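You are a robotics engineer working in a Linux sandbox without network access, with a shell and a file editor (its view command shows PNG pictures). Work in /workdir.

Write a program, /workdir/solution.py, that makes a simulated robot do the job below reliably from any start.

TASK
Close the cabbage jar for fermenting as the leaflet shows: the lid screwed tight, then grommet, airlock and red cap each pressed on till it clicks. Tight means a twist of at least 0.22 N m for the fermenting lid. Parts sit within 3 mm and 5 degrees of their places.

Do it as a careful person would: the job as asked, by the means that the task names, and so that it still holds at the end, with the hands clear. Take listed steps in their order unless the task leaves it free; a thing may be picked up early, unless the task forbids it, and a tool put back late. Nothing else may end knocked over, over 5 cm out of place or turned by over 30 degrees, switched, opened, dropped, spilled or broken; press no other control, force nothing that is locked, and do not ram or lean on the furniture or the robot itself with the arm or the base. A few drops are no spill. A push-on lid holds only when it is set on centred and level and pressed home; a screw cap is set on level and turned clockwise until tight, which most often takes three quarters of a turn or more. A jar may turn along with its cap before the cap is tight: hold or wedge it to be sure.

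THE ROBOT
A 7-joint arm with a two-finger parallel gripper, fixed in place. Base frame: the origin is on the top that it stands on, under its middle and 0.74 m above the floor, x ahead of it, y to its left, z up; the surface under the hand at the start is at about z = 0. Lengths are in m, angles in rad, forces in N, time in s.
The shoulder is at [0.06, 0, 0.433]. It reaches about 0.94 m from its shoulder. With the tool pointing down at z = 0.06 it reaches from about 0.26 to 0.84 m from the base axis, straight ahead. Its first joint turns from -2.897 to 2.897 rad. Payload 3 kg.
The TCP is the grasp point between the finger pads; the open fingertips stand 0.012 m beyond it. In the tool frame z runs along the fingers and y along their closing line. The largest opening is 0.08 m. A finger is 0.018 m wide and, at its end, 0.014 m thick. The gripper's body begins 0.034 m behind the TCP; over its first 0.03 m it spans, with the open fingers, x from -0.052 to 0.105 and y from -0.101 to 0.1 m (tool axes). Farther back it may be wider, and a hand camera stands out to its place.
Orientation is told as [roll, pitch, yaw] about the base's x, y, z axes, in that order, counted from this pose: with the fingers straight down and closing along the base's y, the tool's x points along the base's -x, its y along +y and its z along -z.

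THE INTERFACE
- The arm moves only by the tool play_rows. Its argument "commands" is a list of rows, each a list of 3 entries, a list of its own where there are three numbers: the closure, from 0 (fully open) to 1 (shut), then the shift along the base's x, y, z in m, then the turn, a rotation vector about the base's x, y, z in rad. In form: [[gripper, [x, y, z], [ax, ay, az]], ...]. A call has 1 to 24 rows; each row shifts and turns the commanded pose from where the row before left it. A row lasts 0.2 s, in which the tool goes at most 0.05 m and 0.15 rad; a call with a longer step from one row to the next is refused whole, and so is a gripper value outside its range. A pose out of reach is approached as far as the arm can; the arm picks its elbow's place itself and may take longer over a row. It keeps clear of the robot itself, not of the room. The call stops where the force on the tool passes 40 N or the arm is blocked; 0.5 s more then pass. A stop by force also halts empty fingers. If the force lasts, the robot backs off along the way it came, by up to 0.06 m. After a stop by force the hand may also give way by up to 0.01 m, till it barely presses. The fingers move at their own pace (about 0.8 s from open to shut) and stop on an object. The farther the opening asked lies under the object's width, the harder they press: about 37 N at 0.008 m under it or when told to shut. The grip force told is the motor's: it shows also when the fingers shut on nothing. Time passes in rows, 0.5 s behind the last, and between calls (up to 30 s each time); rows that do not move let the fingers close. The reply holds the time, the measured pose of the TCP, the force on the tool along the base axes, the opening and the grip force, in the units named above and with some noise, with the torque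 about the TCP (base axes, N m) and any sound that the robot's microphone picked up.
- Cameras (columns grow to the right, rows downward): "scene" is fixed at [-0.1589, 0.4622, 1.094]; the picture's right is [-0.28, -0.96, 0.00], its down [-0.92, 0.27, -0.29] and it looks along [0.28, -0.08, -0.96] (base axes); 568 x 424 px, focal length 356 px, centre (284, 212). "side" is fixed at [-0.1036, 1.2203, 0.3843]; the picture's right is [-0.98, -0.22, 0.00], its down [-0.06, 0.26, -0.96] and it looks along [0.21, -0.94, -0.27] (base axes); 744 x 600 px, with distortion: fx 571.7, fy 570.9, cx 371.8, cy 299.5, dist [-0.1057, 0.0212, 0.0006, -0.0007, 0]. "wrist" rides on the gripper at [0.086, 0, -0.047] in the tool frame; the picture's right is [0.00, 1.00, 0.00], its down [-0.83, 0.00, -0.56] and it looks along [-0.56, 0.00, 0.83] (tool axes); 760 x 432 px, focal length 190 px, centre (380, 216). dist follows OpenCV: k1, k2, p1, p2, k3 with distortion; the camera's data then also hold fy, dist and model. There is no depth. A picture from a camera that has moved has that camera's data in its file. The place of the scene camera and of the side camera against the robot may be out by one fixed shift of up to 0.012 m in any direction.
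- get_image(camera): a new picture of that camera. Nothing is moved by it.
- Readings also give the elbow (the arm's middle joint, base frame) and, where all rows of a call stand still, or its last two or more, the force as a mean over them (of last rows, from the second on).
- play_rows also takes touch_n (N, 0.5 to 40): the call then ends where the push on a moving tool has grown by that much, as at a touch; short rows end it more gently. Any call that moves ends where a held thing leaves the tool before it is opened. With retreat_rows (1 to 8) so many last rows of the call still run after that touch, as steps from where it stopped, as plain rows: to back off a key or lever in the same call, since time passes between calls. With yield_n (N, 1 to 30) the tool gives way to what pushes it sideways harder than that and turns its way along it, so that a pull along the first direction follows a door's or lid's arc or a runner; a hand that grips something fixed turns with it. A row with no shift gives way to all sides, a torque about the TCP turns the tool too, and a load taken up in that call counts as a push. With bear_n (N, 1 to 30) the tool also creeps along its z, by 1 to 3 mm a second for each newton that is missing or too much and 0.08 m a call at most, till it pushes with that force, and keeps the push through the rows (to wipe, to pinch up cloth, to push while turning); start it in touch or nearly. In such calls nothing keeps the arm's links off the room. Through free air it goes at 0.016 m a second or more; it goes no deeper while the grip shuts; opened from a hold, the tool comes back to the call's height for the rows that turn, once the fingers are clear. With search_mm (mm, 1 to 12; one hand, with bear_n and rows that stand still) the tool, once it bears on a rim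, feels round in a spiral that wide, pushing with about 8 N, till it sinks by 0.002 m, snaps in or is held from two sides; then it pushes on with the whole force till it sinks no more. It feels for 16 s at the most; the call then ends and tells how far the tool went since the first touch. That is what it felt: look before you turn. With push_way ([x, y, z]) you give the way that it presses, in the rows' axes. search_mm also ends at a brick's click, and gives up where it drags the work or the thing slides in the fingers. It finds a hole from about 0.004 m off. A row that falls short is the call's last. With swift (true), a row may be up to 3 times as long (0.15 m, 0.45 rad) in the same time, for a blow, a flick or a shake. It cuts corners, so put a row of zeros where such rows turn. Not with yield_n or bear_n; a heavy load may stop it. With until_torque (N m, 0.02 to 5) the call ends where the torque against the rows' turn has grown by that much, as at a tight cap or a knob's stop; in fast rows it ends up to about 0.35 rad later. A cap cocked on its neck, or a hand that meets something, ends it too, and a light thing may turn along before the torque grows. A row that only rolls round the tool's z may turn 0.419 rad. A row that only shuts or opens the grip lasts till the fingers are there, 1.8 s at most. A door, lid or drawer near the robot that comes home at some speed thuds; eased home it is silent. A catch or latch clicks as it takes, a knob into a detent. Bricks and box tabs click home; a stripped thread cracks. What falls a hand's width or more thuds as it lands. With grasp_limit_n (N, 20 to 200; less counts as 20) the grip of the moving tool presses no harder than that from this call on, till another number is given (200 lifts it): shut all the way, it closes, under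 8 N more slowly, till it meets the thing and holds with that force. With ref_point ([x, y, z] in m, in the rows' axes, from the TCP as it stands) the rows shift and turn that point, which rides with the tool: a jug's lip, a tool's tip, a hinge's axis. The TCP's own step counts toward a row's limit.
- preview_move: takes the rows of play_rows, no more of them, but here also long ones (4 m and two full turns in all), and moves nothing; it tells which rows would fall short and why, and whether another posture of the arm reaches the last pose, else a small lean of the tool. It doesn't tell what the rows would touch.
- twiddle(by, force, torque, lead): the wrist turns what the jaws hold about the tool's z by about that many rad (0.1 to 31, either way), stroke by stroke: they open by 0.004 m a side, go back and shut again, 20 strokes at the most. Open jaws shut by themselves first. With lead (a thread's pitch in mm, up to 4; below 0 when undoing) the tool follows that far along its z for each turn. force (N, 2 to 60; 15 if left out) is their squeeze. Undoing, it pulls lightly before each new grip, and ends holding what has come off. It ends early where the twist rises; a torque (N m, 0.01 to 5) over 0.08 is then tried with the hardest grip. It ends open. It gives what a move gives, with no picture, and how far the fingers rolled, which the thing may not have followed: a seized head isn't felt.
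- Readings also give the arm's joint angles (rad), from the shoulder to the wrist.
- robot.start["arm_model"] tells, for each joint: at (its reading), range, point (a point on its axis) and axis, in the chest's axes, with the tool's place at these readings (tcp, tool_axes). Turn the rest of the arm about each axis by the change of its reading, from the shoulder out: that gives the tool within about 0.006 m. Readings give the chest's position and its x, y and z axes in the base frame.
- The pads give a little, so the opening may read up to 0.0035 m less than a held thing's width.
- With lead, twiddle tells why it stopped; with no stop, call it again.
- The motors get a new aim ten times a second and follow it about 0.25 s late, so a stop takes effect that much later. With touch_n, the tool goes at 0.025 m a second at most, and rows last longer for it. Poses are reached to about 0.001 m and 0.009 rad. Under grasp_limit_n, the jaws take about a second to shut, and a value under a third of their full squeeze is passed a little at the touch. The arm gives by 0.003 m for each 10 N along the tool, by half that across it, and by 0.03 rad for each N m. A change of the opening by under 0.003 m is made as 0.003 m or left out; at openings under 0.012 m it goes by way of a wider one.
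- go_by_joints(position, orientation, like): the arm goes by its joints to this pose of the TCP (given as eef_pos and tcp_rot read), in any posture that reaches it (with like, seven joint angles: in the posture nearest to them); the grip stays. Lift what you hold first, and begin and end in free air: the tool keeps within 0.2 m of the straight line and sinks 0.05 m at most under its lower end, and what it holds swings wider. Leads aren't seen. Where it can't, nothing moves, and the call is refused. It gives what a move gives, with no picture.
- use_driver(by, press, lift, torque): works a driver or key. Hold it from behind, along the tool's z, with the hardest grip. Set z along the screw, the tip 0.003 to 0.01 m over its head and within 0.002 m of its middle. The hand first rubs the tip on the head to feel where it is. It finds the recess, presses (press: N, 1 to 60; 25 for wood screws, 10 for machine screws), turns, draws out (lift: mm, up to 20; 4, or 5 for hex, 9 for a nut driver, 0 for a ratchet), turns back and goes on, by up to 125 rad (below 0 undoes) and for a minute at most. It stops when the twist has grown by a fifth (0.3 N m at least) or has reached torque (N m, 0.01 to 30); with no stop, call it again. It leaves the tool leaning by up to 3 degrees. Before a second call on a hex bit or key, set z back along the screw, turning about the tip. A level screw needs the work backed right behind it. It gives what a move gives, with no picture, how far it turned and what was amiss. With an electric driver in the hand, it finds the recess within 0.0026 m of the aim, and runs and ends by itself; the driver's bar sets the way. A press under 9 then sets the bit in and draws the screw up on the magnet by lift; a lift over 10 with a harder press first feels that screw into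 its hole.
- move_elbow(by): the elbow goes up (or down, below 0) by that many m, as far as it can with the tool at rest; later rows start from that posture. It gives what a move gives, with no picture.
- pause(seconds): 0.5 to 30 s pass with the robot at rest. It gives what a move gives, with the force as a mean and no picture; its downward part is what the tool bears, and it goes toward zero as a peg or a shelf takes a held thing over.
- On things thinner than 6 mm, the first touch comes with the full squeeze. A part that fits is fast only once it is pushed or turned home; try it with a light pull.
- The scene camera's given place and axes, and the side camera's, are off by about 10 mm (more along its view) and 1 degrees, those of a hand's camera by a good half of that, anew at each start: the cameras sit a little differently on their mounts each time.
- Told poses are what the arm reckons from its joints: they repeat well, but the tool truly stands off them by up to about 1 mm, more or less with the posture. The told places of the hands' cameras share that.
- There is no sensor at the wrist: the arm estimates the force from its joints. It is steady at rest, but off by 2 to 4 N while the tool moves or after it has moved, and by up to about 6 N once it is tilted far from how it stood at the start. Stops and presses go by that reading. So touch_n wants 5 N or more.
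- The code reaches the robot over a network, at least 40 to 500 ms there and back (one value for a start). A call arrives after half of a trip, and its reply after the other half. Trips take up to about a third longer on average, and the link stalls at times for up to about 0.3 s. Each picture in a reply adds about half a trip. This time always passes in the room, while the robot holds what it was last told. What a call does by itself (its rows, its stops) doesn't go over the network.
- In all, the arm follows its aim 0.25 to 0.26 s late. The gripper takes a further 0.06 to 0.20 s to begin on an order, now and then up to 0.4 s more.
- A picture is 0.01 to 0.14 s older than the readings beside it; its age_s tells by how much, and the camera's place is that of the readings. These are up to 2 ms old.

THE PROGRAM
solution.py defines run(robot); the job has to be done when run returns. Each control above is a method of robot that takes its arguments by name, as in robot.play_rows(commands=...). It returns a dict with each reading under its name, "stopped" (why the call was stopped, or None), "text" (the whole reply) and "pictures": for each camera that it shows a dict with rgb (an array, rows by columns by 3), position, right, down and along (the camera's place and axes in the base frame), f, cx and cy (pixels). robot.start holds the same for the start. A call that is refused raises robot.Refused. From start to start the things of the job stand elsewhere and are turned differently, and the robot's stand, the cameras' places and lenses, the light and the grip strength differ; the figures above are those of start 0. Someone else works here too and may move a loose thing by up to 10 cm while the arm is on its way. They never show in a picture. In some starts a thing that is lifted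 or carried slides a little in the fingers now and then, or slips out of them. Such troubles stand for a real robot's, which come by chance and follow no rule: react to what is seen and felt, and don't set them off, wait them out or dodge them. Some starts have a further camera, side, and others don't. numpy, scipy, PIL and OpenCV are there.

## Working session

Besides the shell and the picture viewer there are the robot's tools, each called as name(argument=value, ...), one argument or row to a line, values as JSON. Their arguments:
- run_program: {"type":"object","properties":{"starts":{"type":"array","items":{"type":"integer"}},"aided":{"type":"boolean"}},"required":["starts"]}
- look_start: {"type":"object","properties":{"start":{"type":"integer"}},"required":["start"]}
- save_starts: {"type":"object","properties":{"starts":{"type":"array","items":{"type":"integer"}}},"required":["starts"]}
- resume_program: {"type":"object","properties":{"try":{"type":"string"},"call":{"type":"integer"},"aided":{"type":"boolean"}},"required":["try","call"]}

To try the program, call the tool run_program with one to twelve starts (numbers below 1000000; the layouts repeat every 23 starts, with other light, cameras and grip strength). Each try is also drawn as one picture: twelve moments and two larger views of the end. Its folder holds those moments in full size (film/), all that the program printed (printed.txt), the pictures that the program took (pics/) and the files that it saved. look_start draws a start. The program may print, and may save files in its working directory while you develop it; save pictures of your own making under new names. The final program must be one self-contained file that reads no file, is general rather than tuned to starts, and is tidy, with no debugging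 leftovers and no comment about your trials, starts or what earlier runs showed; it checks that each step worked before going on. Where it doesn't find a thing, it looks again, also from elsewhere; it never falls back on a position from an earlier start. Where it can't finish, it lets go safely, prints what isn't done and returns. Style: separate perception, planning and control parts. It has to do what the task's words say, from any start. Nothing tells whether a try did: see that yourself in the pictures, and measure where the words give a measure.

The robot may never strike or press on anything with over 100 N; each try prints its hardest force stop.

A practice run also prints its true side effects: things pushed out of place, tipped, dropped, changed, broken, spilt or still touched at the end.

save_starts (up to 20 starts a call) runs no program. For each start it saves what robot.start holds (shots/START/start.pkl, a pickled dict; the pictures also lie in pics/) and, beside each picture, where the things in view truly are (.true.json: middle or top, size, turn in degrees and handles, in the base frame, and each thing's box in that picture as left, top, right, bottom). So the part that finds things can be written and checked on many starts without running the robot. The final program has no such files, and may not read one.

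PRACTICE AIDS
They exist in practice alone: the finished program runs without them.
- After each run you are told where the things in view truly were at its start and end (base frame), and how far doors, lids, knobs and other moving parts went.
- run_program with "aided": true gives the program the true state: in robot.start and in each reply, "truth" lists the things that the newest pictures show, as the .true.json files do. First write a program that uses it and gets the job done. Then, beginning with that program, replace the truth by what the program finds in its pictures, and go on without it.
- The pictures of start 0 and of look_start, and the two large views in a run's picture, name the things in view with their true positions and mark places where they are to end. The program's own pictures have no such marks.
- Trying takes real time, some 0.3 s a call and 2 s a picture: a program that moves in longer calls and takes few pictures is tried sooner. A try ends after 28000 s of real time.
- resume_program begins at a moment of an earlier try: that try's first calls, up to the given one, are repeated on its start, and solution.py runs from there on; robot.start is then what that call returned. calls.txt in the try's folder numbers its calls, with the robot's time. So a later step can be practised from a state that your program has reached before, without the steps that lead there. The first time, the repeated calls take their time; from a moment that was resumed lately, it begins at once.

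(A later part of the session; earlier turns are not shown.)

```bash
cd /workdir; cat src/e_job.py
```

```text
# =============================================================================
# The job
# =============================================================================

class Workplace:
    """The arm, its camera and what they have found on the table."""

    def __init__(self, robot):
        self.arm = Arm(robot)
        self.camera = Camera(robot.start["pictures"]["wrist"], self.arm.tool)
        self.things = {}
        self.planner = Planner(Kinematics(robot.start), self.things)
        self.known_table = []
        self.held = None

    @property
    def load(self):
        """The held part where it is now."""
        return Thing(self.held.name, self.arm.tool @ self.held.pose)

    def hold(self, thing):
        """Books a part as held where it is now."""
        self.held = Thing(thing.name, inverse(self.arm.tool) @ thing.pose)

    def present_hold(self):
        return Hold(inverse(self.held.pose), self.arm.opening)

    def release(self):
        """Books the held part as resting where it is now."""
        if self.held:
            self.things[self.held.name], self.held = self.load, None

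    def go(self, moves):
        """Travels to the entry of the best move that the arm agrees to, and returns that move."""
        for variant, index in enumerate((0, 1, 3, 7, 15, 31) if moves else ()):
            move = moves[index % len(moves)]
            if self.held is None:
                self.arm.open_to(move.opening)
            path = self.planner.route(self.arm.joints, move.entry_joints, self.arm.opening, self.held, variant % 3)
            if path and all(self._follow(posture) for posture in path):
                self.arm.settle(move.entry, within=0.001)
                return move
        raise Setback("the arm finds no way there")

    def _follow(self, posture):
        hops = int(np.ceil(np.abs(posture - self.arm.joints).max() - 0.003))
        return all(self.arm.swing(joints, self.planner.arm.forward(joints)[0])
                   for joints in np.linspace(self.arm.joints, posture, hops + 1)[1:])

    def look(self):
        return View(self.camera, self.arm.picture(), self.arm.opening)

    def look_from(self, stations):
        """A view from each station that the arm gets to."""
        views = []
        for moves in stations:
            with suppress(Setback):
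                self.go(moves)
                views.append(self.look())
        if not views:
            raise Setback("the arm gets to no place to look from")
        return views

    def look_at(self, point, height, yaws):
        return self.look_from(plan_close_views(self.planner, point, height, yaws, 0.08))

    def around(self, *names):
        """What may hide the named things from the camera."""
        things = list(self.things.values()) + ([self.load] if self.held else [])
        return [thing for thing in things if thing.name not in names + ("wall",)]

    def survey(self):
        """Finds everything on the table, looking from further places until nothing is missing."""
        views = self.look_from(plan_panorama(self.planner, bearing_of(self.arm.tool[:3, 3]), 0.08))
        self.things.update(sketch_table(views))
        bearing = bearing_of(sum((thing.foot for thing in self.things.values() if thing.name in TUBES), heading(0) / 100))
        for aside in (0, -0.6, 0.6):
            views += self.look_from(plan_overview(self.planner, bearing + aside, 0.08))
            if calibrate(views):
                found = read_table(views)
                self.things.clear()
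                self.things.update(found)
                if found.keys() >= LOOKS.keys():
                    break
        missing = [name for name in TUBES if name not in self.things or self.things[name].doubt]
        if missing:
            raise Setback(f"not found: {', '.join(missing)}")
        self.known_table = [thing.foot for thing in self.things.values() if thing.name != "wall"]


class Job:
    """Puts the parts on the jar one by one, and retries a step that went wrong."""

    ATTEMPTS = 8

    def __init__(self, robot):
        self.place = Workplace(robot)
        self.arm, self.things, self.planner = self.place.arm, self.place.things, self.place.planner
        self.done = []
        self.rested = None  # the held part as it rested before it was taken
        self.setbacks_in_hand = 0

    def assemble(self, name):
        for attempt in range(self.ATTEMPTS):
            try:
                if attempt:
                    self.recover(name)
                if not self.is_in_place(name):
                    self.fetch(name)
                    self.set_on_jar(name)
                    self.inspect(name)
                if name == "lid":
                    self.screw_lid()
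                foot = self.things["follower" if name in INSIDE else "jar"].foot
                self.things[name] = Thing(name, pose([*foot[:2], SEAT[name]]))
                self.press_home(name)
                self.done.append(name)
                return
            except Setback as setback:
                print(f"{name}: {setback}")
        raise Setback(f"the {name} did not get to its place")

    def is_in_place(self, name):
        """Whether a part was last seen level and centred on the jar, and low enough."""
        thing = self.things.get(name)
        return bool(thing) and is_down(thing) and distance_aside(thing, place_on_jar(self.things, name, 0)) < 0.006

    # --- taking a part ---

    def fetch(self, name):
        """Gets a part into the hand in a hold that suits the jar, by way of a free spot if need be."""
        for _ in range(3):
            if self.place.held:
                return
            if name not in self.things:
                raise Setback("it is not in sight")
            grips, direct = plan_grips(self.planner, self.things[name])
            self.take(name, grips)
            if not direct:
                self.set_down()
                self.find_again(name, self.things[name].middle)
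        if not self.place.held:
            raise Setback("no hold on it suits the jar")

    def take(self, name, grips):
        """Grips a part and lifts it."""
        move = self.place.go(grips)
        grip = inverse(self.things[name].pose) @ move.tool
        goal = self.confirm_rest(name).pose @ grip
        self.arm.settle(shifted(goal, UP * move.rise), within=0.001)
        if self.arm.line(goal, step=0.004, touch_n=8):
            raise Setback("the hand met something on its way down")
        self.arm.settle(self.confirm_rest(name).pose @ grip)
        self.arm.grip(move.hold.width, HANDLING[name].squeeze)
        self.place.hold(self.things.pop(name))
        self.rested, self.setbacks_in_hand = self.place.load, 0
        self.check_hold(self.place.look(), freedom_at_rest(self.rested))
        self.rested = self.place.load
        if self.arm.lift(move.rise):
            raise Setback("it does not come up")

    def confirm_rest(self, name):
        """Measures anew where a part rests, which must be about where it was seen last."""
        before = self.things[name]
        thing, confirmed = best_fit([self.place.look()], rivals_of(before), freedom_at_rest(before),
                                    self.place.around(name), 0.005)
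        if confirmed < 0.3 or np.linalg.norm(thing.middle - before.middle) > 0.008:
            raise Setback("it is not where it was")
        self.things[name] = thing
        return thing

    def check_hold(self, view, freedom=None):
        """Measures how the held part sits between the fingers."""
        tool, load = self.arm.tool, self.place.load
        if not self.arm.grips(HANDLING[load.name].width):
            raise Setback("it is not in the hand")
        freedom = freedom_in_hand(tool, load) if freedom is None else freedom
        seen, confirmed = best_fit([view], [load], freedom, self.place.around(load.name), 0.006)
        if confirmed < 0.45:
            starts = [load] + rivals_in_hand(tool, load)
            seen, confirmed = best_fit([view], starts, freedom, self.place.around(load.name), 0.006)
        if confirmed < 0.25:
            raise Setback("it is not seen between the fingers")
        self.place.hold(seen)

    def set_down(self):
        """Sets the held part on a free spot, as it rested before."""
        hold = self.place.present_hold()
        move = self.place.go(plan_set_down(self.planner, self.rested, hold, self.place.known_table))
        with suppress(Setback):
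            self.check_hold(self.place.look())
        slid = move.tool @ (inverse(hold.tool) - self.place.held.pose)
        self.arm.feel_down(shifted(move.tool, UP * (slid[2, 3] - 0.002)))
        self.let_go(move.rise)

    def let_go(self, rise):
        self.place.release()
        self.arm.open_to(self.arm.opening + NARROW_SPARE)
        self.arm.lift(rise)

    # --- putting it on the jar ---

    def set_on_jar(self, name):
        for _ in range(3):
            move = self.place.go(plan_settings(self.planner, name, {self.place.present_hold(): 0.0}))
            self.sight(name)
            if tilt_of(self.place.load.pose) < 0.07:
                break
        self.arm.settle(self.aim(name, HANDLING[name].let_go + move.rise), within=0.001)
        if self.arm.line(self.aim(name, hover_height(name)), step=0.003, touch_n=7):
            raise Setback("it met something above the jar")
        self.sight(name)
        if HANDLING[name].fall:
            self.lower_over_rim(name)
        else:
            self.lower_to_rest(name)
        self.let_go(move.rise)

    def lower_to_rest(self, name):
        """Lowers the held part by touch; if it meets a rim, a light push and then a search guide it in."""
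        level = HANDLING[name].rest
        self.arm.settle(self.aim(name, hover_height(name)))
        if not self.arm.feel_down(self.aim(name, level - 0.006)):
            raise Setback("it found nothing to rest on")
        for search in ({}, {"search_mm": 4}):
            if self.place.load.foot[2] > level + 0.004:
                self.arm.hold(5, bear_n=7, push_way=[0, 0, -1], **search)
        if self.place.load.foot[2] > level + 0.004:
            raise Setback("it caught on an edge")

    def lower_over_rim(self, name):
        """Lowers the held part to where it is let go; if it meets a rim, it tries again a little to one side."""
        level = HANDLING[name].let_go
        for aside in [np.zeros(3), *circle(0.0015, 0, 6)]:
            self.arm.settle(shifted(self.aim(name, hover_height(name)), aside))
            touched = self.arm.feel_down(shifted(self.aim(name, level), aside))
            if not touched or self.place.load.foot[2] < level + 0.002:
                return
            self.arm.lift(0.005)
        raise Setback("it caught on an edge")

    def sight(self, name):
        """Measures the held part and the jar under it in one picture."""
        view = self.place.look()
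        self.check_hold(view)
        self.confirm_stack([view], name)

    def confirm_stack(self, views, name):
        """Measures anew where the jar stands, by the topmost things on it that fit tightly."""
        stack = stacked_before(name)
        marks = ["airlock"] if "airlock" in stack else [mark for mark in ("lid", "grommet") if mark in stack] or ["jar"]
        fitted, confirmed = fit(views, [self.things[mark] for mark in marks], SLIDING / 4,
                                self.place.around(*marks), 0.003, jointly=True)
        shift = fitted[0].foot - self.things[marks[0]].foot
        if np.fmax.reduce(confirmed) < 0.2 or np.linalg.norm(shift) > 0.006:
            raise Setback("the jar is not where it was")
        self.shift_stack(name, shift)

    def shift_stack(self, name, shift):
        """Books the jar and all that is on it before the named part as shifted over the table."""
        for below in stacked_before(name):
            self.things[below] = Thing(below, shifted(self.things[below].pose, shift * (1, 1, 0)))

    def aim(self, name, height):
        """The tool pose, next to the present one, that has the held part upright over its place."""
        load = self.place.load
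        levelled = turn_onto(load.axis, UP) if tilt_of(load.pose) > 0.025 else np.eye(3)
        target = pose(place_on_jar(self.things, name, height).foot, levelled @ load.pose[:3, :3])
        return target @ inverse(self.place.held.pose)

    def inspect(self, name):
        """Checks that a part that was let go has come to rest in its place."""
        self.find_on_jar(self.look_at_jar(name), name)
        if not self.is_in_place(name):
            raise Setback("it does not sit right")

    def look_at_jar(self, name):
        height = max(HANDLING[name].rest + length_of(name), 0.15) + 0.06
        return self.place.look_at(self.things["jar"].foot, height, (-60, 60))

    def find_on_jar(self, views, name):
        """Finds a part about its place on the jar; a lid that is down hides the jar, and so tells where that is."""
        self.things.pop(name, None)
        thing = find_near(views, place_on_jar(self.things, name, HANDLING[name].rest), self.place.around(name))
        if thing:
            self.things[name] = thing
            if name == "lid" and is_down(thing):
                self.shift_stack(name, thing.foot - self.things["jar"].foot)

    # --- making it fast ---

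    def screw_lid(self):
        """Turns the lid until the twist has risen twice, and feels whether it has gone all the way down."""
        handling = HANDLING["lid"]
        move = self.place.go(plan_over(self.planner, self.things["lid"], handling.tips, handling.width + SPARE))
        tight = 0
        for turns in range(7):
            if not self.arm.feel_down(shifted(self.arm.tool, UP * (move.tool[2, 3] - 0.014 - self.arm.tool[2, 3]))):
                raise Setback("the fingers do not find it")
            foot = self.arm.tool[2, 3] - FINGERTIP - TUBES["lid"][0][3]
            self.arm.lift(0.003)
            if tight == 2 or turns == 6:
                break
            tight = tight + 1 if self.arm.twist(2 * np.pi) else 0
        if tight < 2:
            raise Setback("it does not get tight")
        if foot > SEAT["lid"] + 0.004:
            self.arm.twist(-2 * np.pi)
            raise Setback("it has stopped too high")
        self.arm.lift(0.03)

    def press_home(self, name):
        """Presses on the topmost push fit until each one so far has clicked in and none has come out again."""
        fits = [part for part in stacked_before(name) + [name] if part in PRESSED]
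        for attempt in range(4):
            if self.arm.catches >= len(fits):
                return
            top = self.things[fits[-1]]
            if attempt:
                self.reseat(top)
            move = self.place.go(plan_over(self.planner, top, length_of(top.name), PRESSED[top.name]))
            self.arm.settle(shifted(move.tool, UP * 0.012))
            if self.arm.feel_down(shifted(move.tool, -UP * 0.004)):
                self.arm.press(30)
            self.arm.lift(0.03)
        if self.arm.catches < len(fits):
            raise Setback("it did not click")

    def reseat(self, thing):
        """Lifts a part a little and sets it back, so that a catch that has come out can take again."""
        handling = HANDLING[thing.name]
        move = self.place.go(plan_over(self.planner, thing, handling.tips + 0.002, handling.width + NARROW_SPARE))
        if self.arm.line(move.tool, step=0.003, touch_n=7):
            raise Setback("the hand met something on its way down")
        self.arm.grip(handling.width, handling.squeeze)
        self.arm.line(shifted(self.arm.tool, UP * 0.005), step=0.001)
        self.arm.feel_down(shifted(move.tool, UP * 0.001))
        self.let_go(move.rise)

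    # --- after a setback ---

    def recover(self, name):
        """Draws the hand back and finds the jar and the part anew; a part that troubles twice is taken anew."""
        self.draw_back()
        self.setbacks_in_hand += 1
        if self.place.held and self.setbacks_in_hand > 1:
            self.set_down()
        near = self.things[name].middle if name in self.things else self.arm.tool[:3, 3]
        at_jar = np.linalg.norm((near - self.things["jar"].foot)[:2]) < 0.09
        views = self.find_jar_again(name) if at_jar else []
        if not self.place.held:
            self.things.pop(name, None)
            if at_jar:
                self.find_on_jar(views, name)
            if name not in self.things:
                self.find_again(name, near)

    def draw_back(self):
        """Frees an empty hand, or keeps hold of a part, and rises."""
        if self.place.held and not self.arm.grips(HANDLING[self.place.held.name].width):
            self.place.release()
        if not self.place.held:
            self.arm.open_to(self.arm.opening + NARROW_SPARE)
        self.arm.lift(0.05)

    def find_jar_again(self, name):
        """Finds the jar by the plainest thing on it, wherever it has been pushed; returns the views."""
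        views = self.look_at_jar(name)
        with suppress(Setback):
            self.confirm_stack(views, name)
            return views
        stack = stacked_before(name) + [name] * (self.place.held is None)
        foot, others = self.things["jar"].foot, self.place.around(*stack)
        for mark in [mark for mark in ("lid", "gasket", "weight", "jar") if mark in stack]:
            stance = pose(UP * (HANDLING[mark].rest if mark == name else SEAT.get(mark, 0)))
            found = find(views, mark, Grid(foot, 0.2, 0.003), others, [([stance], SLIDING)])
            if found:
                self.shift_stack(name, found.foot - foot)
                break
        return views

    def find_again(self, name, near):
        """Looks for a part around a point, then all over the table."""
        self.things.pop(name, None)
        views = self.place.look_at(near, 0.22, (-80, 0, 80))
        thing = find(views, name, Grid(near, 0.17, 0.002), self.things.values())
        if thing is None:
            views += self.place.look_from(plan_panorama(self.planner, bearing_of(near), 0.08))
            thing = find(views, name, WHOLE_TABLE, self.things.values(), least=0.55)
        if thing:
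            self.things[name] = thing

    def withdraw(self):
        """Leaves the hand empty and clear of everything."""
        with suppress(Setback):
            self.draw_back()
            if self.place.held:
                self.set_down()
        with suppress(Setback):
            if self.place.held:
                self.arm.feel_down(shifted(self.arm.tool, -UP * self.arm.tool[2, 3]))
                self.let_go(PICK_RISE)
            self.place.go(plan_view(self.planner, bearing_of(self.arm.tool[:3, 3]), 0.4, 0.38, 0, 0, 0.08))


def run(robot):
    job = Job(robot)
    try:
        job.place.survey()
        for name in ORDER:
            job.assemble(name)
        print("The jar is closed.")
    except Setback as setback:
        print(f"Stopped: {setback}. Not done: {', '.join(name for name in ORDER if name not in job.done)}.")
    job.withdraw()
```

```bash
cd /workdir; cat src/d_arm.py
```

```text
# =============================================================================
# Control
# =============================================================================

class Setback(Exception):
    """A step did not go as planned; the job looks again and retries it."""


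class Arm:
    """Moves the robot and keeps its newest readings."""

    FULL_OPENING = 0.08
    STILL = np.zeros(3), np.zeros(3)

    def __init__(self, robot):
        self.robot = robot
        self.reply = robot.start
        self.closure = 1 - self.opening / self.FULL_OPENING
        self.catches = 0  # push fits heard to snap in, less those heard to pop out

    @property
    def tool(self):
        return pose(self.reply["eef_pos"], Rotation.from_euler("xyz", self.reply["tcp_rot"]).as_matrix() @ TOOL_DOWN)

    @property
    def joints(self):
        return np.array(self.reply["joint angles"])

    @property
    def opening(self):
        return self.reply["gripper_width"]

    @property
    def force(self):
        return np.array(self.reply.get("mean force") or self.reply["contact_force"])

    def _listen(self, reply):
        heard = str(reply.get("heard", ""))
        self.catches += heard.count("snap") + heard.count("click") - heard.count("pop")
        return reply

    def _note(self, reply):
        """Keeps a move's readings and tells why it was stopped, if it was."""
        self.reply = self._listen(reply)
        if "left the tool" in (reply["stopped"] or ""):
            raise Setback("it has slipped out of the fingers")
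        return reply["stopped"]

    def picture(self):
        """A picture of the hand camera, taken at rest."""
        self.hold(2)
        return self._listen(self.robot.get_image(camera="wrist"))["pictures"]["wrist"]

    # --- moving ---

    def play(self, steps, **options):
        """Plays (shift, turn) steps and tells why they were stopped, if they were."""
        rows = [[float(np.clip(self.closure, 0, 1)), list(map(float, shift)), list(map(float, turn))]
                for shift, turn in steps]
        for first in range(0, len(rows), 24):
            if self._note(self.robot.play_rows(commands=rows[first:first + 24], **options)):
                break
        return self.reply["stopped"]

    def hold(self, rows=1, **options):
        return self.play([self.STILL] * rows, **options)

    def line(self, goal, step=0.01, **options):
        shift, turn = pose_gap(self.tool, goal)
        count = int(max(1, np.ceil(np.linalg.norm(shift) / step), np.ceil(np.linalg.norm(turn) / 0.08)))
        return self.play([(shift / count, turn / count)] * count, **options)

    def is_at(self, goal, within, turned):
        shift, turn = pose_gap(self.tool, goal)
        return np.linalg.norm(shift) < within and np.linalg.norm(turn) < turned

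    def settle(self, goal, within=0.0004):
        """Small corrections until the tool stands at the goal."""
        for _ in range(4):
            if self.is_at(goal, within, 0.008):
                return
            if self.line(goal, step=0.006):
                raise Setback("the hand met something")
        if not self.is_at(goal, 0.003, 0.05):
            raise Setback("the hand does not get there")

    def lift(self, height):
        return self.line(shifted(self.tool, UP * height), step=0.005)

    def feel_down(self, goal):
        """Down to a pose, or until the hand feels something; it goes gently over the last stretch."""
        if self.tool[2, 3] - goal[2, 3] > 0.014 and self.line(shifted(goal, UP * 0.010), step=0.003, touch_n=7):
            return True
        return bool(self.line(goal, step=0.001, touch_n=6))

    def swing(self, joints, tool):
        """Goes joint by joint to a posture with the tool at the given pose; tells whether the arm agreed."""
        angles = Rotation.from_matrix(tool[:3, :3] @ TOOL_DOWN).as_euler("xyz")
        try:
            reply = self.robot.go_by_joints(position=tool[:3, 3].tolist(), orientation=angles.tolist(),
                                            like=np.asarray(joints).tolist())
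        except self.robot.Refused:
            return False
        if self._note(reply):
            raise Setback("the arm was stopped on its way")
        return True

    # --- gripping, pressing and twisting ---

    def open_to(self, width):
        closure = 1 - np.clip(width, 0, self.FULL_OPENING) / self.FULL_OPENING
        if abs(closure - self.closure) > 0.01:
            self.closure = closure
            self.hold()

    def grips(self, width):
        """Whether the pads press on something of about this width."""
        return self.reply["finger_force"] > 1.5 and self.opening > 0.4 * width

    def grip(self, width, squeeze):
        """Shuts to a little under a width, and farther until the pads press."""
        first = min(width, self.opening) - squeeze
        for asked in first - 0.0035 * np.arange(6):
            self.open_to(asked)
            if self.reply["finger_force"] > 3:
                break

    def press(self, most):
        """Presses down in small steps until something clicks or the push is at its most, and eases off.

        The arm tends outward under a push, so each step leads inward a little and yields to any side load.
        """
        way = 0.0008 * (-UP - 0.15 * unit(self.tool[:3, 3] * (1, 1, 0)))
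        self.hold(3)
        idle, catches, gone = self.force, self.catches, np.zeros(3)
        for _ in range(24):
            load = self.force - idle
            if self.catches != catches or load[2] > most:
                break
            step = way + 0.0001 * load * (1, 1, 0)
            if self.play([(step, np.zeros(3))] + [self.STILL] * 2):
                return
            gone += step
        for _ in range(2):
            self.play([(-gone / 6, np.zeros(3))] * 3)

    def twist(self, angle, torque=0.4):
        """Turns a screw cap clockwise, or back, stroke by stroke; tells whether the twist rose to the torque."""
        stopped = self._note(self.robot.twiddle(by=angle, force=15, torque=torque, lead=float(np.copysign(4, angle))))
        self.closure = 1 - self.opening / self.FULL_OPENING
        return "rose to the torque" in (stopped or "")
```

```bash
cd /workdir; cat src/a_geometry.py src/a_world.py src/b1_view.py src/b2_find.py
```

```text
"""Closes the cabbage jar as its leaflet shows.

Order of assembly: follower, weight, gasket, lid, grommet, airlock, bell, red cap.
The file has five parts: geometry, perception, planning, control and the job itself.
Poses are 4 x 4 matrices in the base frame; lengths are in metres.
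"""
from contextlib import suppress
from dataclasses import dataclass, replace
from functools import cached_property
from itertools import pairwise, product

import cv2
import numpy as np
from scipy.spatial.transform import Rotation

# =============================================================================
# Geometry
# =============================================================================

UP = np.array([0.0, 0.0, 1.0])
TOOL_DOWN = np.diag([-1.0, 1.0, -1.0])


def unit(v):
    v = np.asarray(v, float)
    return v / np.maximum(np.linalg.norm(v, axis=-1, keepdims=True), 1e-12)


def rotation(vector):
    return Rotation.from_rotvec(vector).as_matrix()


def rotation_vector(matrix):
    return Rotation.from_matrix(matrix).as_rotvec()


def heading(angle):
    return np.array([np.cos(angle), np.sin(angle), 0.0])


def angle_between(a, b):
    return float(np.arccos(np.clip(unit(a) @ unit(b), -1.0, 1.0)))


def turn_onto(a, b):
    """The smallest rotation that takes direction a to direction b."""
    axis = np.cross(a, b)
    if np.linalg.norm(axis) < 1e-9:
        axis = np.cross(a, [0.3, 0.8, 0.5])
    return rotation(unit(axis) * angle_between(a, b))


def pose(position=(0, 0, 0), axes=None):
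    matrix = np.eye(4)
    matrix[:3, 3] = position
    if axes is not None:
        matrix[:3, :3] = axes
    return matrix


def inverse(matrix):
    return pose(-matrix[:3, :3].T @ matrix[:3, 3], matrix[:3, :3].T)


def transform(matrix, points):
    return np.asarray(points) @ matrix[:3, :3].T + matrix[:3, 3]


def shifted(matrix, shift):
    return pose(matrix[:3, 3] + shift, matrix[:3, :3])


def spun(matrix, angle):
    """A pose turned about its own z axis."""
    return matrix @ pose(axes=rotation(UP * angle))


def pose_gap(a, b):
    """The shift and the turn, in base axes, that lead from pose a to pose b."""
    return b[:3, 3] - a[:3, 3], rotation_vector(b[:3, :3] @ a[:3, :3].T)


def blend(a, b, share):
    shift, turn = pose_gap(a, b)
    return pose(a[:3, 3] + share * shift, rotation(share * turn) @ a[:3, :3])


def tilt_of(matrix):
    return angle_between(matrix[:3, 2], UP)


def circle(radius, height, count):
    angles = np.arange(count) * 2 * np.pi / count
    return np.c_[radius * np.cos(angles), radius * np.sin(angles), np.full(count, height)]


# Round things as stacked tubes (inner radius, outer radius, bottom, top) along their own z.
TUBES = {
    "jar": [(0.060, 0.0625, 0, 0.150), (0.060, 0.072, 0.126, 0.131), (0, 0.060, 0, 0.092)],
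    "follower": [(0, 0.0575, 0, 0.006), (0, 0.008, 0.006, 0.045)],
    "weight": [(0.0088, 0.045, 0.002, 0.013), (0.0088, 0.0193, 0.013, 0.028)],
    "gasket": [(0.065, 0.072, 0.001, 0.0045)],
    "lid": [(0.0083, 0.0697, 0, 0.021), (0.0083, 0.0192, 0.021, 0.0372)],
    "grommet": [(0.005, 0.0078, 0.002, 0.011), (0.005, 0.0125, 0.011, 0.0178)],
    "airlock": [(0, 0.0047, 0, 0.018), (0, 0.0178, 0.018, 0.078)],
    "bell": [(0, 0.0103, 0.0005, 0.035)],
    "cap": [(0, 0.021, 0.001, 0.012)],
}
# Other things as boxes (lower corner, upper corner) in their own axes; the wall's are the leaflet's.
BOXES = {
    "block": [((-0.060, -0.025, 0), (0.060, 0.025, 0.024))],
    "rest": [((-0.085, -0.050, 0), (0.085, 0.050, 0.004)),
             ((-0.045, -0.070, 0), (-0.035, 0.070, 0.016)),
             ((0.035, -0.070, 0), (0.045, 0.070, 0.016))],
    "leaflet": [((-0.21, -0.0965, 0), (0.21, 0.0965, 0.265))],
    "wall": [((-3, 0.18, -1), (3, 1, 0.6))],
}
# The leaflet's face leans back from the front of its box to a ridge at this y.
LEAFLET_RIDGE = 0.056
# The robot's own stand: plate and foot, then pedestal, column and camera pole as (x, y, tube).
STAND_BOXES = [((-0.195, -0.120, 0.07), (0.146, 0.220, 0.10)), ((-0.095, -0.095, 0.10), (0.10, 0.095, 0.19))]
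STAND_TUBES = [(0, 0, (0, 0.12, 0, 0.07)), (0.06, 0, (0, 0.075, 0.1, 0.38)), (-0.16, 0.19, (0, 0.045, 0.1, 1.3))]
SHOULDER_RADIUS = 0.12
# A finger as boxes: half width, inner and outer face from the pad, and extent along the tool's z.
FINGER_BOXES = [(0.0095, -0.001, 0.0145, -0.010, 0.0125), (0.011, 0.002, 0.027, -0.034, -0.008)]

ORDER = ["follower", "weight", "gasket", "lid", "grommet", "airlock", "bell", "cap"]
# Height of each part's lower end over the table once it is in its place.
SEAT = {"follower": 0.092, "weight": 0.0975, "gasket": 0.130, "lid": 0.134,
        "grommet": 0.162, "airlock": 0.162, "bell": 0.190, "cap": 0.231}
INSIDE = ("follower", "weight")
REST_HEIGHT = 0.016
BLOCK_HOLE_FLOOR = 0.006
FARTHEST, EASY_REACH = 1.05, 0.47


def length_of(name):
    return max(tube[3] for tube in TUBES[name])


def radius_of(name):
    return max(tube[1] for tube in TUBES[name])


@dataclass(eq=False)
class Thing:
    name: str
    pose: np.ndarray
    doubt: float = 0.0

    @property
    def foot(self):
        return self.pose[:3, 3]

    @property
    def axis(self):
        return self.pose[:3, 2]

    @property
    def middle(self):
        return self.foot + (self.axis * length_of(self.name) / 2 if self.name in TUBES else 0)


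def stands_upright(thing):
    return tilt_of(thing.pose) < 0.6


def box_corners(box):
    return np.array(np.meshgrid(*np.transpose(box))).reshape(3, -1).T


def leaflet_face():
    (left, front, _), (right, _, top) = BOXES["leaflet"][0]
    return np.array([[left, front, 0], [right, front, 0], [right, LEAFLET_RIDGE, top], [left, LEAFLET_RIDGE, top]])


def tube_distance(points, tube):
    inner, outer, bottom, top = tube
    radius = np.hypot(points[..., 0], points[..., 1])
    across = np.maximum(radius - outer, inner - radius) if inner else radius - outer
    along = np.maximum(points[..., 2] - top, bottom - points[..., 2])
    return np.hypot(np.maximum(across, 0), np.maximum(along, 0)) + np.minimum(np.maximum(across, along), 0)


def box_distance(points, box):
    beyond = np.maximum(box[0] - points, points - box[1])
    return np.linalg.norm(np.maximum(beyond, 0), axis=-1) + np.minimum(beyond.max(-1), 0)


def thing_distance(points, thing):
    local = transform(inverse(thing.pose), points)
    if thing.name in TUBES:
        distance = np.min([tube_distance(local, tube) for tube in TUBES[thing.name]], axis=0)
    else:
        distance = np.min([box_distance(local, box) for box in BOXES[thing.name]], axis=0)
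    if thing.name == "leaflet":
        foot, _, _, ridge = leaflet_face()
        distance = np.maximum(distance, (local - foot) @ unit(np.cross([1, 0, 0], ridge - foot)))
    return distance - thing.doubt


def stand_distance(points):
    distances = [box_distance(points, box) for box in STAND_BOXES]
    distances += [tube_distance(points - [x, y, 0], tube) for x, y, tube in STAND_TUBES]
    return np.min(distances, axis=0)


# =============================================================================
# Perception
# =============================================================================

class Camera:
    """The hand camera: its lens, its told place on the tool and a measured correction of that."""

    def __init__(self, picture, tool):
        focal = picture["f"]
        self.lens = np.array([[focal, 0, picture["cx"] - 0.5], [0, focal, picture["cy"] - 0.5], [0, 0, 1]])
        self.told_mount = inverse(tool) @ self.told_pose(picture)
        self.correction = np.eye(4)

    @staticmethod
    def told_pose(picture):
        axes = np.array([picture["right"], picture["down"], picture["along"]]).T
        return pose(picture["position"], Rotation.from_matrix(axes).as_matrix())

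    @property
    def mount(self):
        return self.told_mount @ self.correction

    def pixels(self, points):
        """Pixels of points that are given in the camera's own axes."""
        return points[..., :2] / np.maximum(points[..., 2:], 0.005) * self.lens[0, 0] + self.lens[:2, 2]


class Grid:
    """Cells on a level plane; columns run along x and rows along y."""

    def __init__(self, middle, half_width, step):
        count = 2 * int(half_width / step) + 1
        self.step, self.size = step, (count, count)
        self.corner = np.asarray(middle, float)[:2] - step * (count // 2)
        self.x, self.y = np.meshgrid(*(self.corner[:, None] + step * np.arange(count)))

    def points(self, height):
        return np.dstack([self.x, self.y, np.full_like(self.x, height)])


class View:
    """One picture of the hand camera."""

    def __init__(self, camera, picture, opening):
        self.camera = camera
        self.opening = opening
        self.tool = camera.told_pose(picture) @ inverse(camera.told_mount)
        self.rgb = cv2.GaussianBlur(picture["rgb"].astype(np.float32), (0, 0), 0.6)
        self.shape = self.rgb.shape[:2]

    @property
    def pose(self):
        return self.tool @ self.camera.mount

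    @property
    def eye(self):
        return self.pose[:3, 3]

    def project(self, points):
        return self.camera.pixels(transform(inverse(self.pose), points))

    def unhidden(self, hulls=(), margin=2):
        """1 where the picture shows neither the gripper nor one of the given convex bodies."""
        boxes = [((-0.02, -0.3, -0.08), (0.023, 0.3, -0.0335))]
        for side in (-1, 1):
            for half, inner, outer, low, high in FINGER_BOXES:
                faces = side * (self.opening / 2 + np.array([inner, outer]))
                boxes.append(((-half, faces[0], low), (half, faces[1], high)))
        mask = np.ones(self.shape, np.uint8)
        for corners in [transform(self.tool, box_corners(box)) for box in boxes] + list(hulls):
            cv2.fillConvexPoly(mask, cv2.convexHull(self._outline(corners)), 0)
        return cv2.erode(mask, np.ones((2 * margin + 1,) * 2), borderValue=0).astype(np.float32)

    def _outline(self, corners):
        """Pixels that span the part of a convex body that lies before the camera."""
        local = transform(inverse(self.pose), corners)
        before, behind = local[local[:, 2] > 0.01], local[local[:, 2] <= 0.01]
        share = (before[:, None, 2:] - 0.01) / (before[:, None, 2:] - behind[:, 2:])
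        cuts = (before[:, None] + share * (behind - before[:, None])).reshape(-1, 3)
        pixels = self.camera.pixels(np.vstack([before, cuts]))
        return pixels.round().astype(np.int32) if len(pixels) else np.full((1, 2), -9, np.int32)

    @cached_property
    def beside_gripper(self):
        return self.unhidden()

    @cached_property
    def tints(self):
        """Brightness, redness and blueness of each pixel, as logarithms against the wood around it."""
        colours = np.log(self.rgb + 12) @ np.array([[1 / 3, 1, 0], [1 / 3, -1, -1], [1 / 3, 0, 1]], np.float32)
        small = colours[::6, ::6]
        wood = self.beside_gripper[::6, ::6] * (small[..., 1] > small[..., 2] + 0.15)
        usual = np.median(small[wood > 0] if wood.any() else small.reshape(-1, 3), axis=0)
        weight = wood * np.exp(-(((small - usual) / (0.45, 0.12, 0.16)) ** 2).sum(-1)).astype(np.float32)
        sums = cv2.GaussianBlur(np.dstack([(small - usual) * weight[..., None], weight]), (0, 0), 7)
        return colours - cv2.resize(usual + sums[..., :3] / (sums[..., 3:] + 0.02), self.shape[::-1])

    def likeness(self, tint):
        """How much of each pixel, from 0 to 1, could be a thing of this tint."""
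        scale = np.array([0.25, 0.07, 0.05], np.float32)
        seen, wanted = self.tints / scale, np.array(tint, np.float32) / scale
        strength = np.linalg.norm(wanted)
        share = np.clip(seen @ wanted / strength ** 2, 0, 1.5)
        astray = np.linalg.norm(seen - share[..., None] * wanted, axis=-1) / (1 + 0.25 * share * strength)
        return (np.minimum(share / 0.8, 1) * np.exp(-astray ** 2 / 2)).astype(np.float32)

    def from_above(self, image, grid, height):
        """The image as it falls on a level plane, sampled on a grid."""
        plane = np.array([[grid.step, 0, grid.corner[0]], [0, grid.step, grid.corner[1]], [0, 0, height], [0, 0, 1]])
        homography = self.camera.lens @ (inverse(self.pose) @ plane)[:3]
        return cv2.warpPerspective(image, homography, grid.size, flags=cv2.INTER_LINEAR | cv2.WARP_INVERSE_MAP)

    def steepness(self, grid, height):
        """A weight for each cell: high right under the camera, zero behind it."""
        rays = grid.points(height) - self.eye
        return (rays @ self.pose[:3, 2] > 0.02) * (rays[..., 2] ** 2 / (rays ** 2).sum(-1)) ** 2


# How a thing looks: its tint against the wood, and the heights of its own at which that shows best.
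LOOKS = {
    "leaflet": ((0.50, -0.18, 0.17), (-0.02, 0.02, 0.09, 0.17, 0.245, 0.285)),
    "jar": ((0.47, -0.21, -0.05), (0.090,)),
    "lid": ((-0.05, -0.56, 0.00), (0.020,)),
    "follower": ((0.63, -0.19, 0.21), (0.004,)),
    "cap": ((-0.12, 0.73, 0.17), (0.010,)),
    "bell": ((0.10, -0.56, 0.46), (0.015, 0.032)),
    "gasket": ((0.02, 0.28, -0.15), (0.003,)),
    "rest": ((0.34, -0.04, -0.04), (0.003, 0.014)),
    "block": ((0.34, -0.03, -0.06), (0.022,)),
    "weight": ((-0.14, 0.03, 0.09), (0.012,)),
    "airlock": ((0.55, -0.23, 0.23), (0.030, 0.060)),
    "grommet": ((-0.90, -0.17, 0.20), (0.015,)),
}


STANDS_ON = {("rest", "gasket"), ("gasket", "rest"), ("airlock", "block")}


def hull_of(thing):
    if thing.name in TUBES:
        points = [circle(outer, z, 16) for _, outer, bottom, top in TUBES[thing.name] for z in (bottom, top)]
    elif thing.name == "leaflet":
        points = [leaflet_face(), box_corners(BOXES["leaflet"][0]) * (1, 1, 0)]
    else:
        points = [box_corners(box) for box in BOXES[thing.name]]
    return transform(thing.pose, np.vstack(points))


def lying(name, direction):
    """The pose of a round part that lies on the table with its middle over the origin."""
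    axes = rotation(UP * direction) @ rotation([0, np.pi / 2, 0])
    return pose(UP * radius_of(name) - axes[:, 2] * length_of(name) / 2, axes)


def evidence(views, name, grid, heights, hulls):
    """For each height, how much the views agree that the thing's tint fills each cell."""
    totals, weights = np.zeros((2, len(heights)) + grid.x.shape, np.float32)
    for view in views:
        unhidden = view.unhidden(hulls)
        image = np.dstack([view.likeness(LOOKS[name][0]) * unhidden, unhidden])
        for total, weight, height in zip(totals, weights, heights):
            seen = view.from_above(image, grid, height) * view.steepness(grid, height)[..., None]
            total += seen[..., 0]
            weight += seen[..., 1]
    return totals / (weights + 0.03)


def top_shown(views, thing):
    """How much the views agree that a thing's tint is where the middle of its top should be."""
    grid = Grid(thing.foot, radius_of(thing.name) / 2, 0.002)
    return float(evidence(views, thing.name, grid, [thing.foot[2] + length_of(thing.name)], []).mean())


def cross_sections(thing, points, step):
    """Which points lie in a thing and which just around it; the leaflet counts as its flat face."""
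    if thing.name == "leaflet":
        local, (foot, _, corner, ridge) = transform(inverse(thing.pose), points), leaflet_face()
        on_plane = np.abs((local - foot) @ unit(np.cross([1, 0, 0], ridge - foot))) < step
        beyond = np.max([np.abs(local[..., 0]) - corner[0], -local[..., 2], local[..., 2] - corner[2]], axis=0)
        return on_plane & (beyond < 0), on_plane & (beyond > 0) & (beyond < 0.04)
    distance = thing_distance(points, thing)
    return distance < step / 4, (distance > 0.004) & (distance < 0.004 + max(0.010, 3 * step))


def locate(views, name, stances, grid, others, count=1):
    """The best places for a thing in one of the given stances, each with a score up to 1.

    A place scores where the thing's tint fills its cross section and ends around it.
    """
    upright = stances[0][2, 2] > 0.5
    heights = stances[0][2, 3] + np.array(LOOKS[name][1] if upright else [0.0])
    hulls = [hull_of(other) for other in others] + [box_corners(box) for box in STAND_BOXES]
    layers = evidence(views, name, grid, heights, hulls)
    extent = max(np.hypot(*hull_of(Thing(name, stance))[:, :2].T).max() for stance in stances)
    window = Grid((0, 0), extent + 0.004 + max(0.010, 4 * grid.step), grid.step)
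    best, best_stance = np.zeros(grid.x.shape), np.zeros(grid.x.shape, int)
    for number, stance in enumerate(stances):
        inside, around = cross_sections(Thing(name, stance), np.array([window.points(h) for h in heights]), grid.step)
        kernels = inside / inside.sum() - around / around.sum()
        scores = sum(cv2.filter2D(layer, -1, kernel) for layer, kernel in zip(layers, kernels))
        if name == "leaflet":
            scores *= grid.points(0) @ stance[:3, 1] > 0.3
        best_stance[scores > best] = number
        best = np.maximum(best, scores)
    best *= (np.hypot(grid.x, grid.y) < FARTHEST) & (stand_distance(grid.points(0.05)) > 0.01)
    places = []
    for _ in range(count):
        cell = np.unravel_index(np.argmax(best), best.shape)
        places.append((Thing(name, shifted(stances[best_stance[cell]], grid.points(0)[cell])), float(best[cell])))
        best *= np.hypot(grid.x - grid.x[cell], grid.y - grid.y[cell]) > extent
    return places
```

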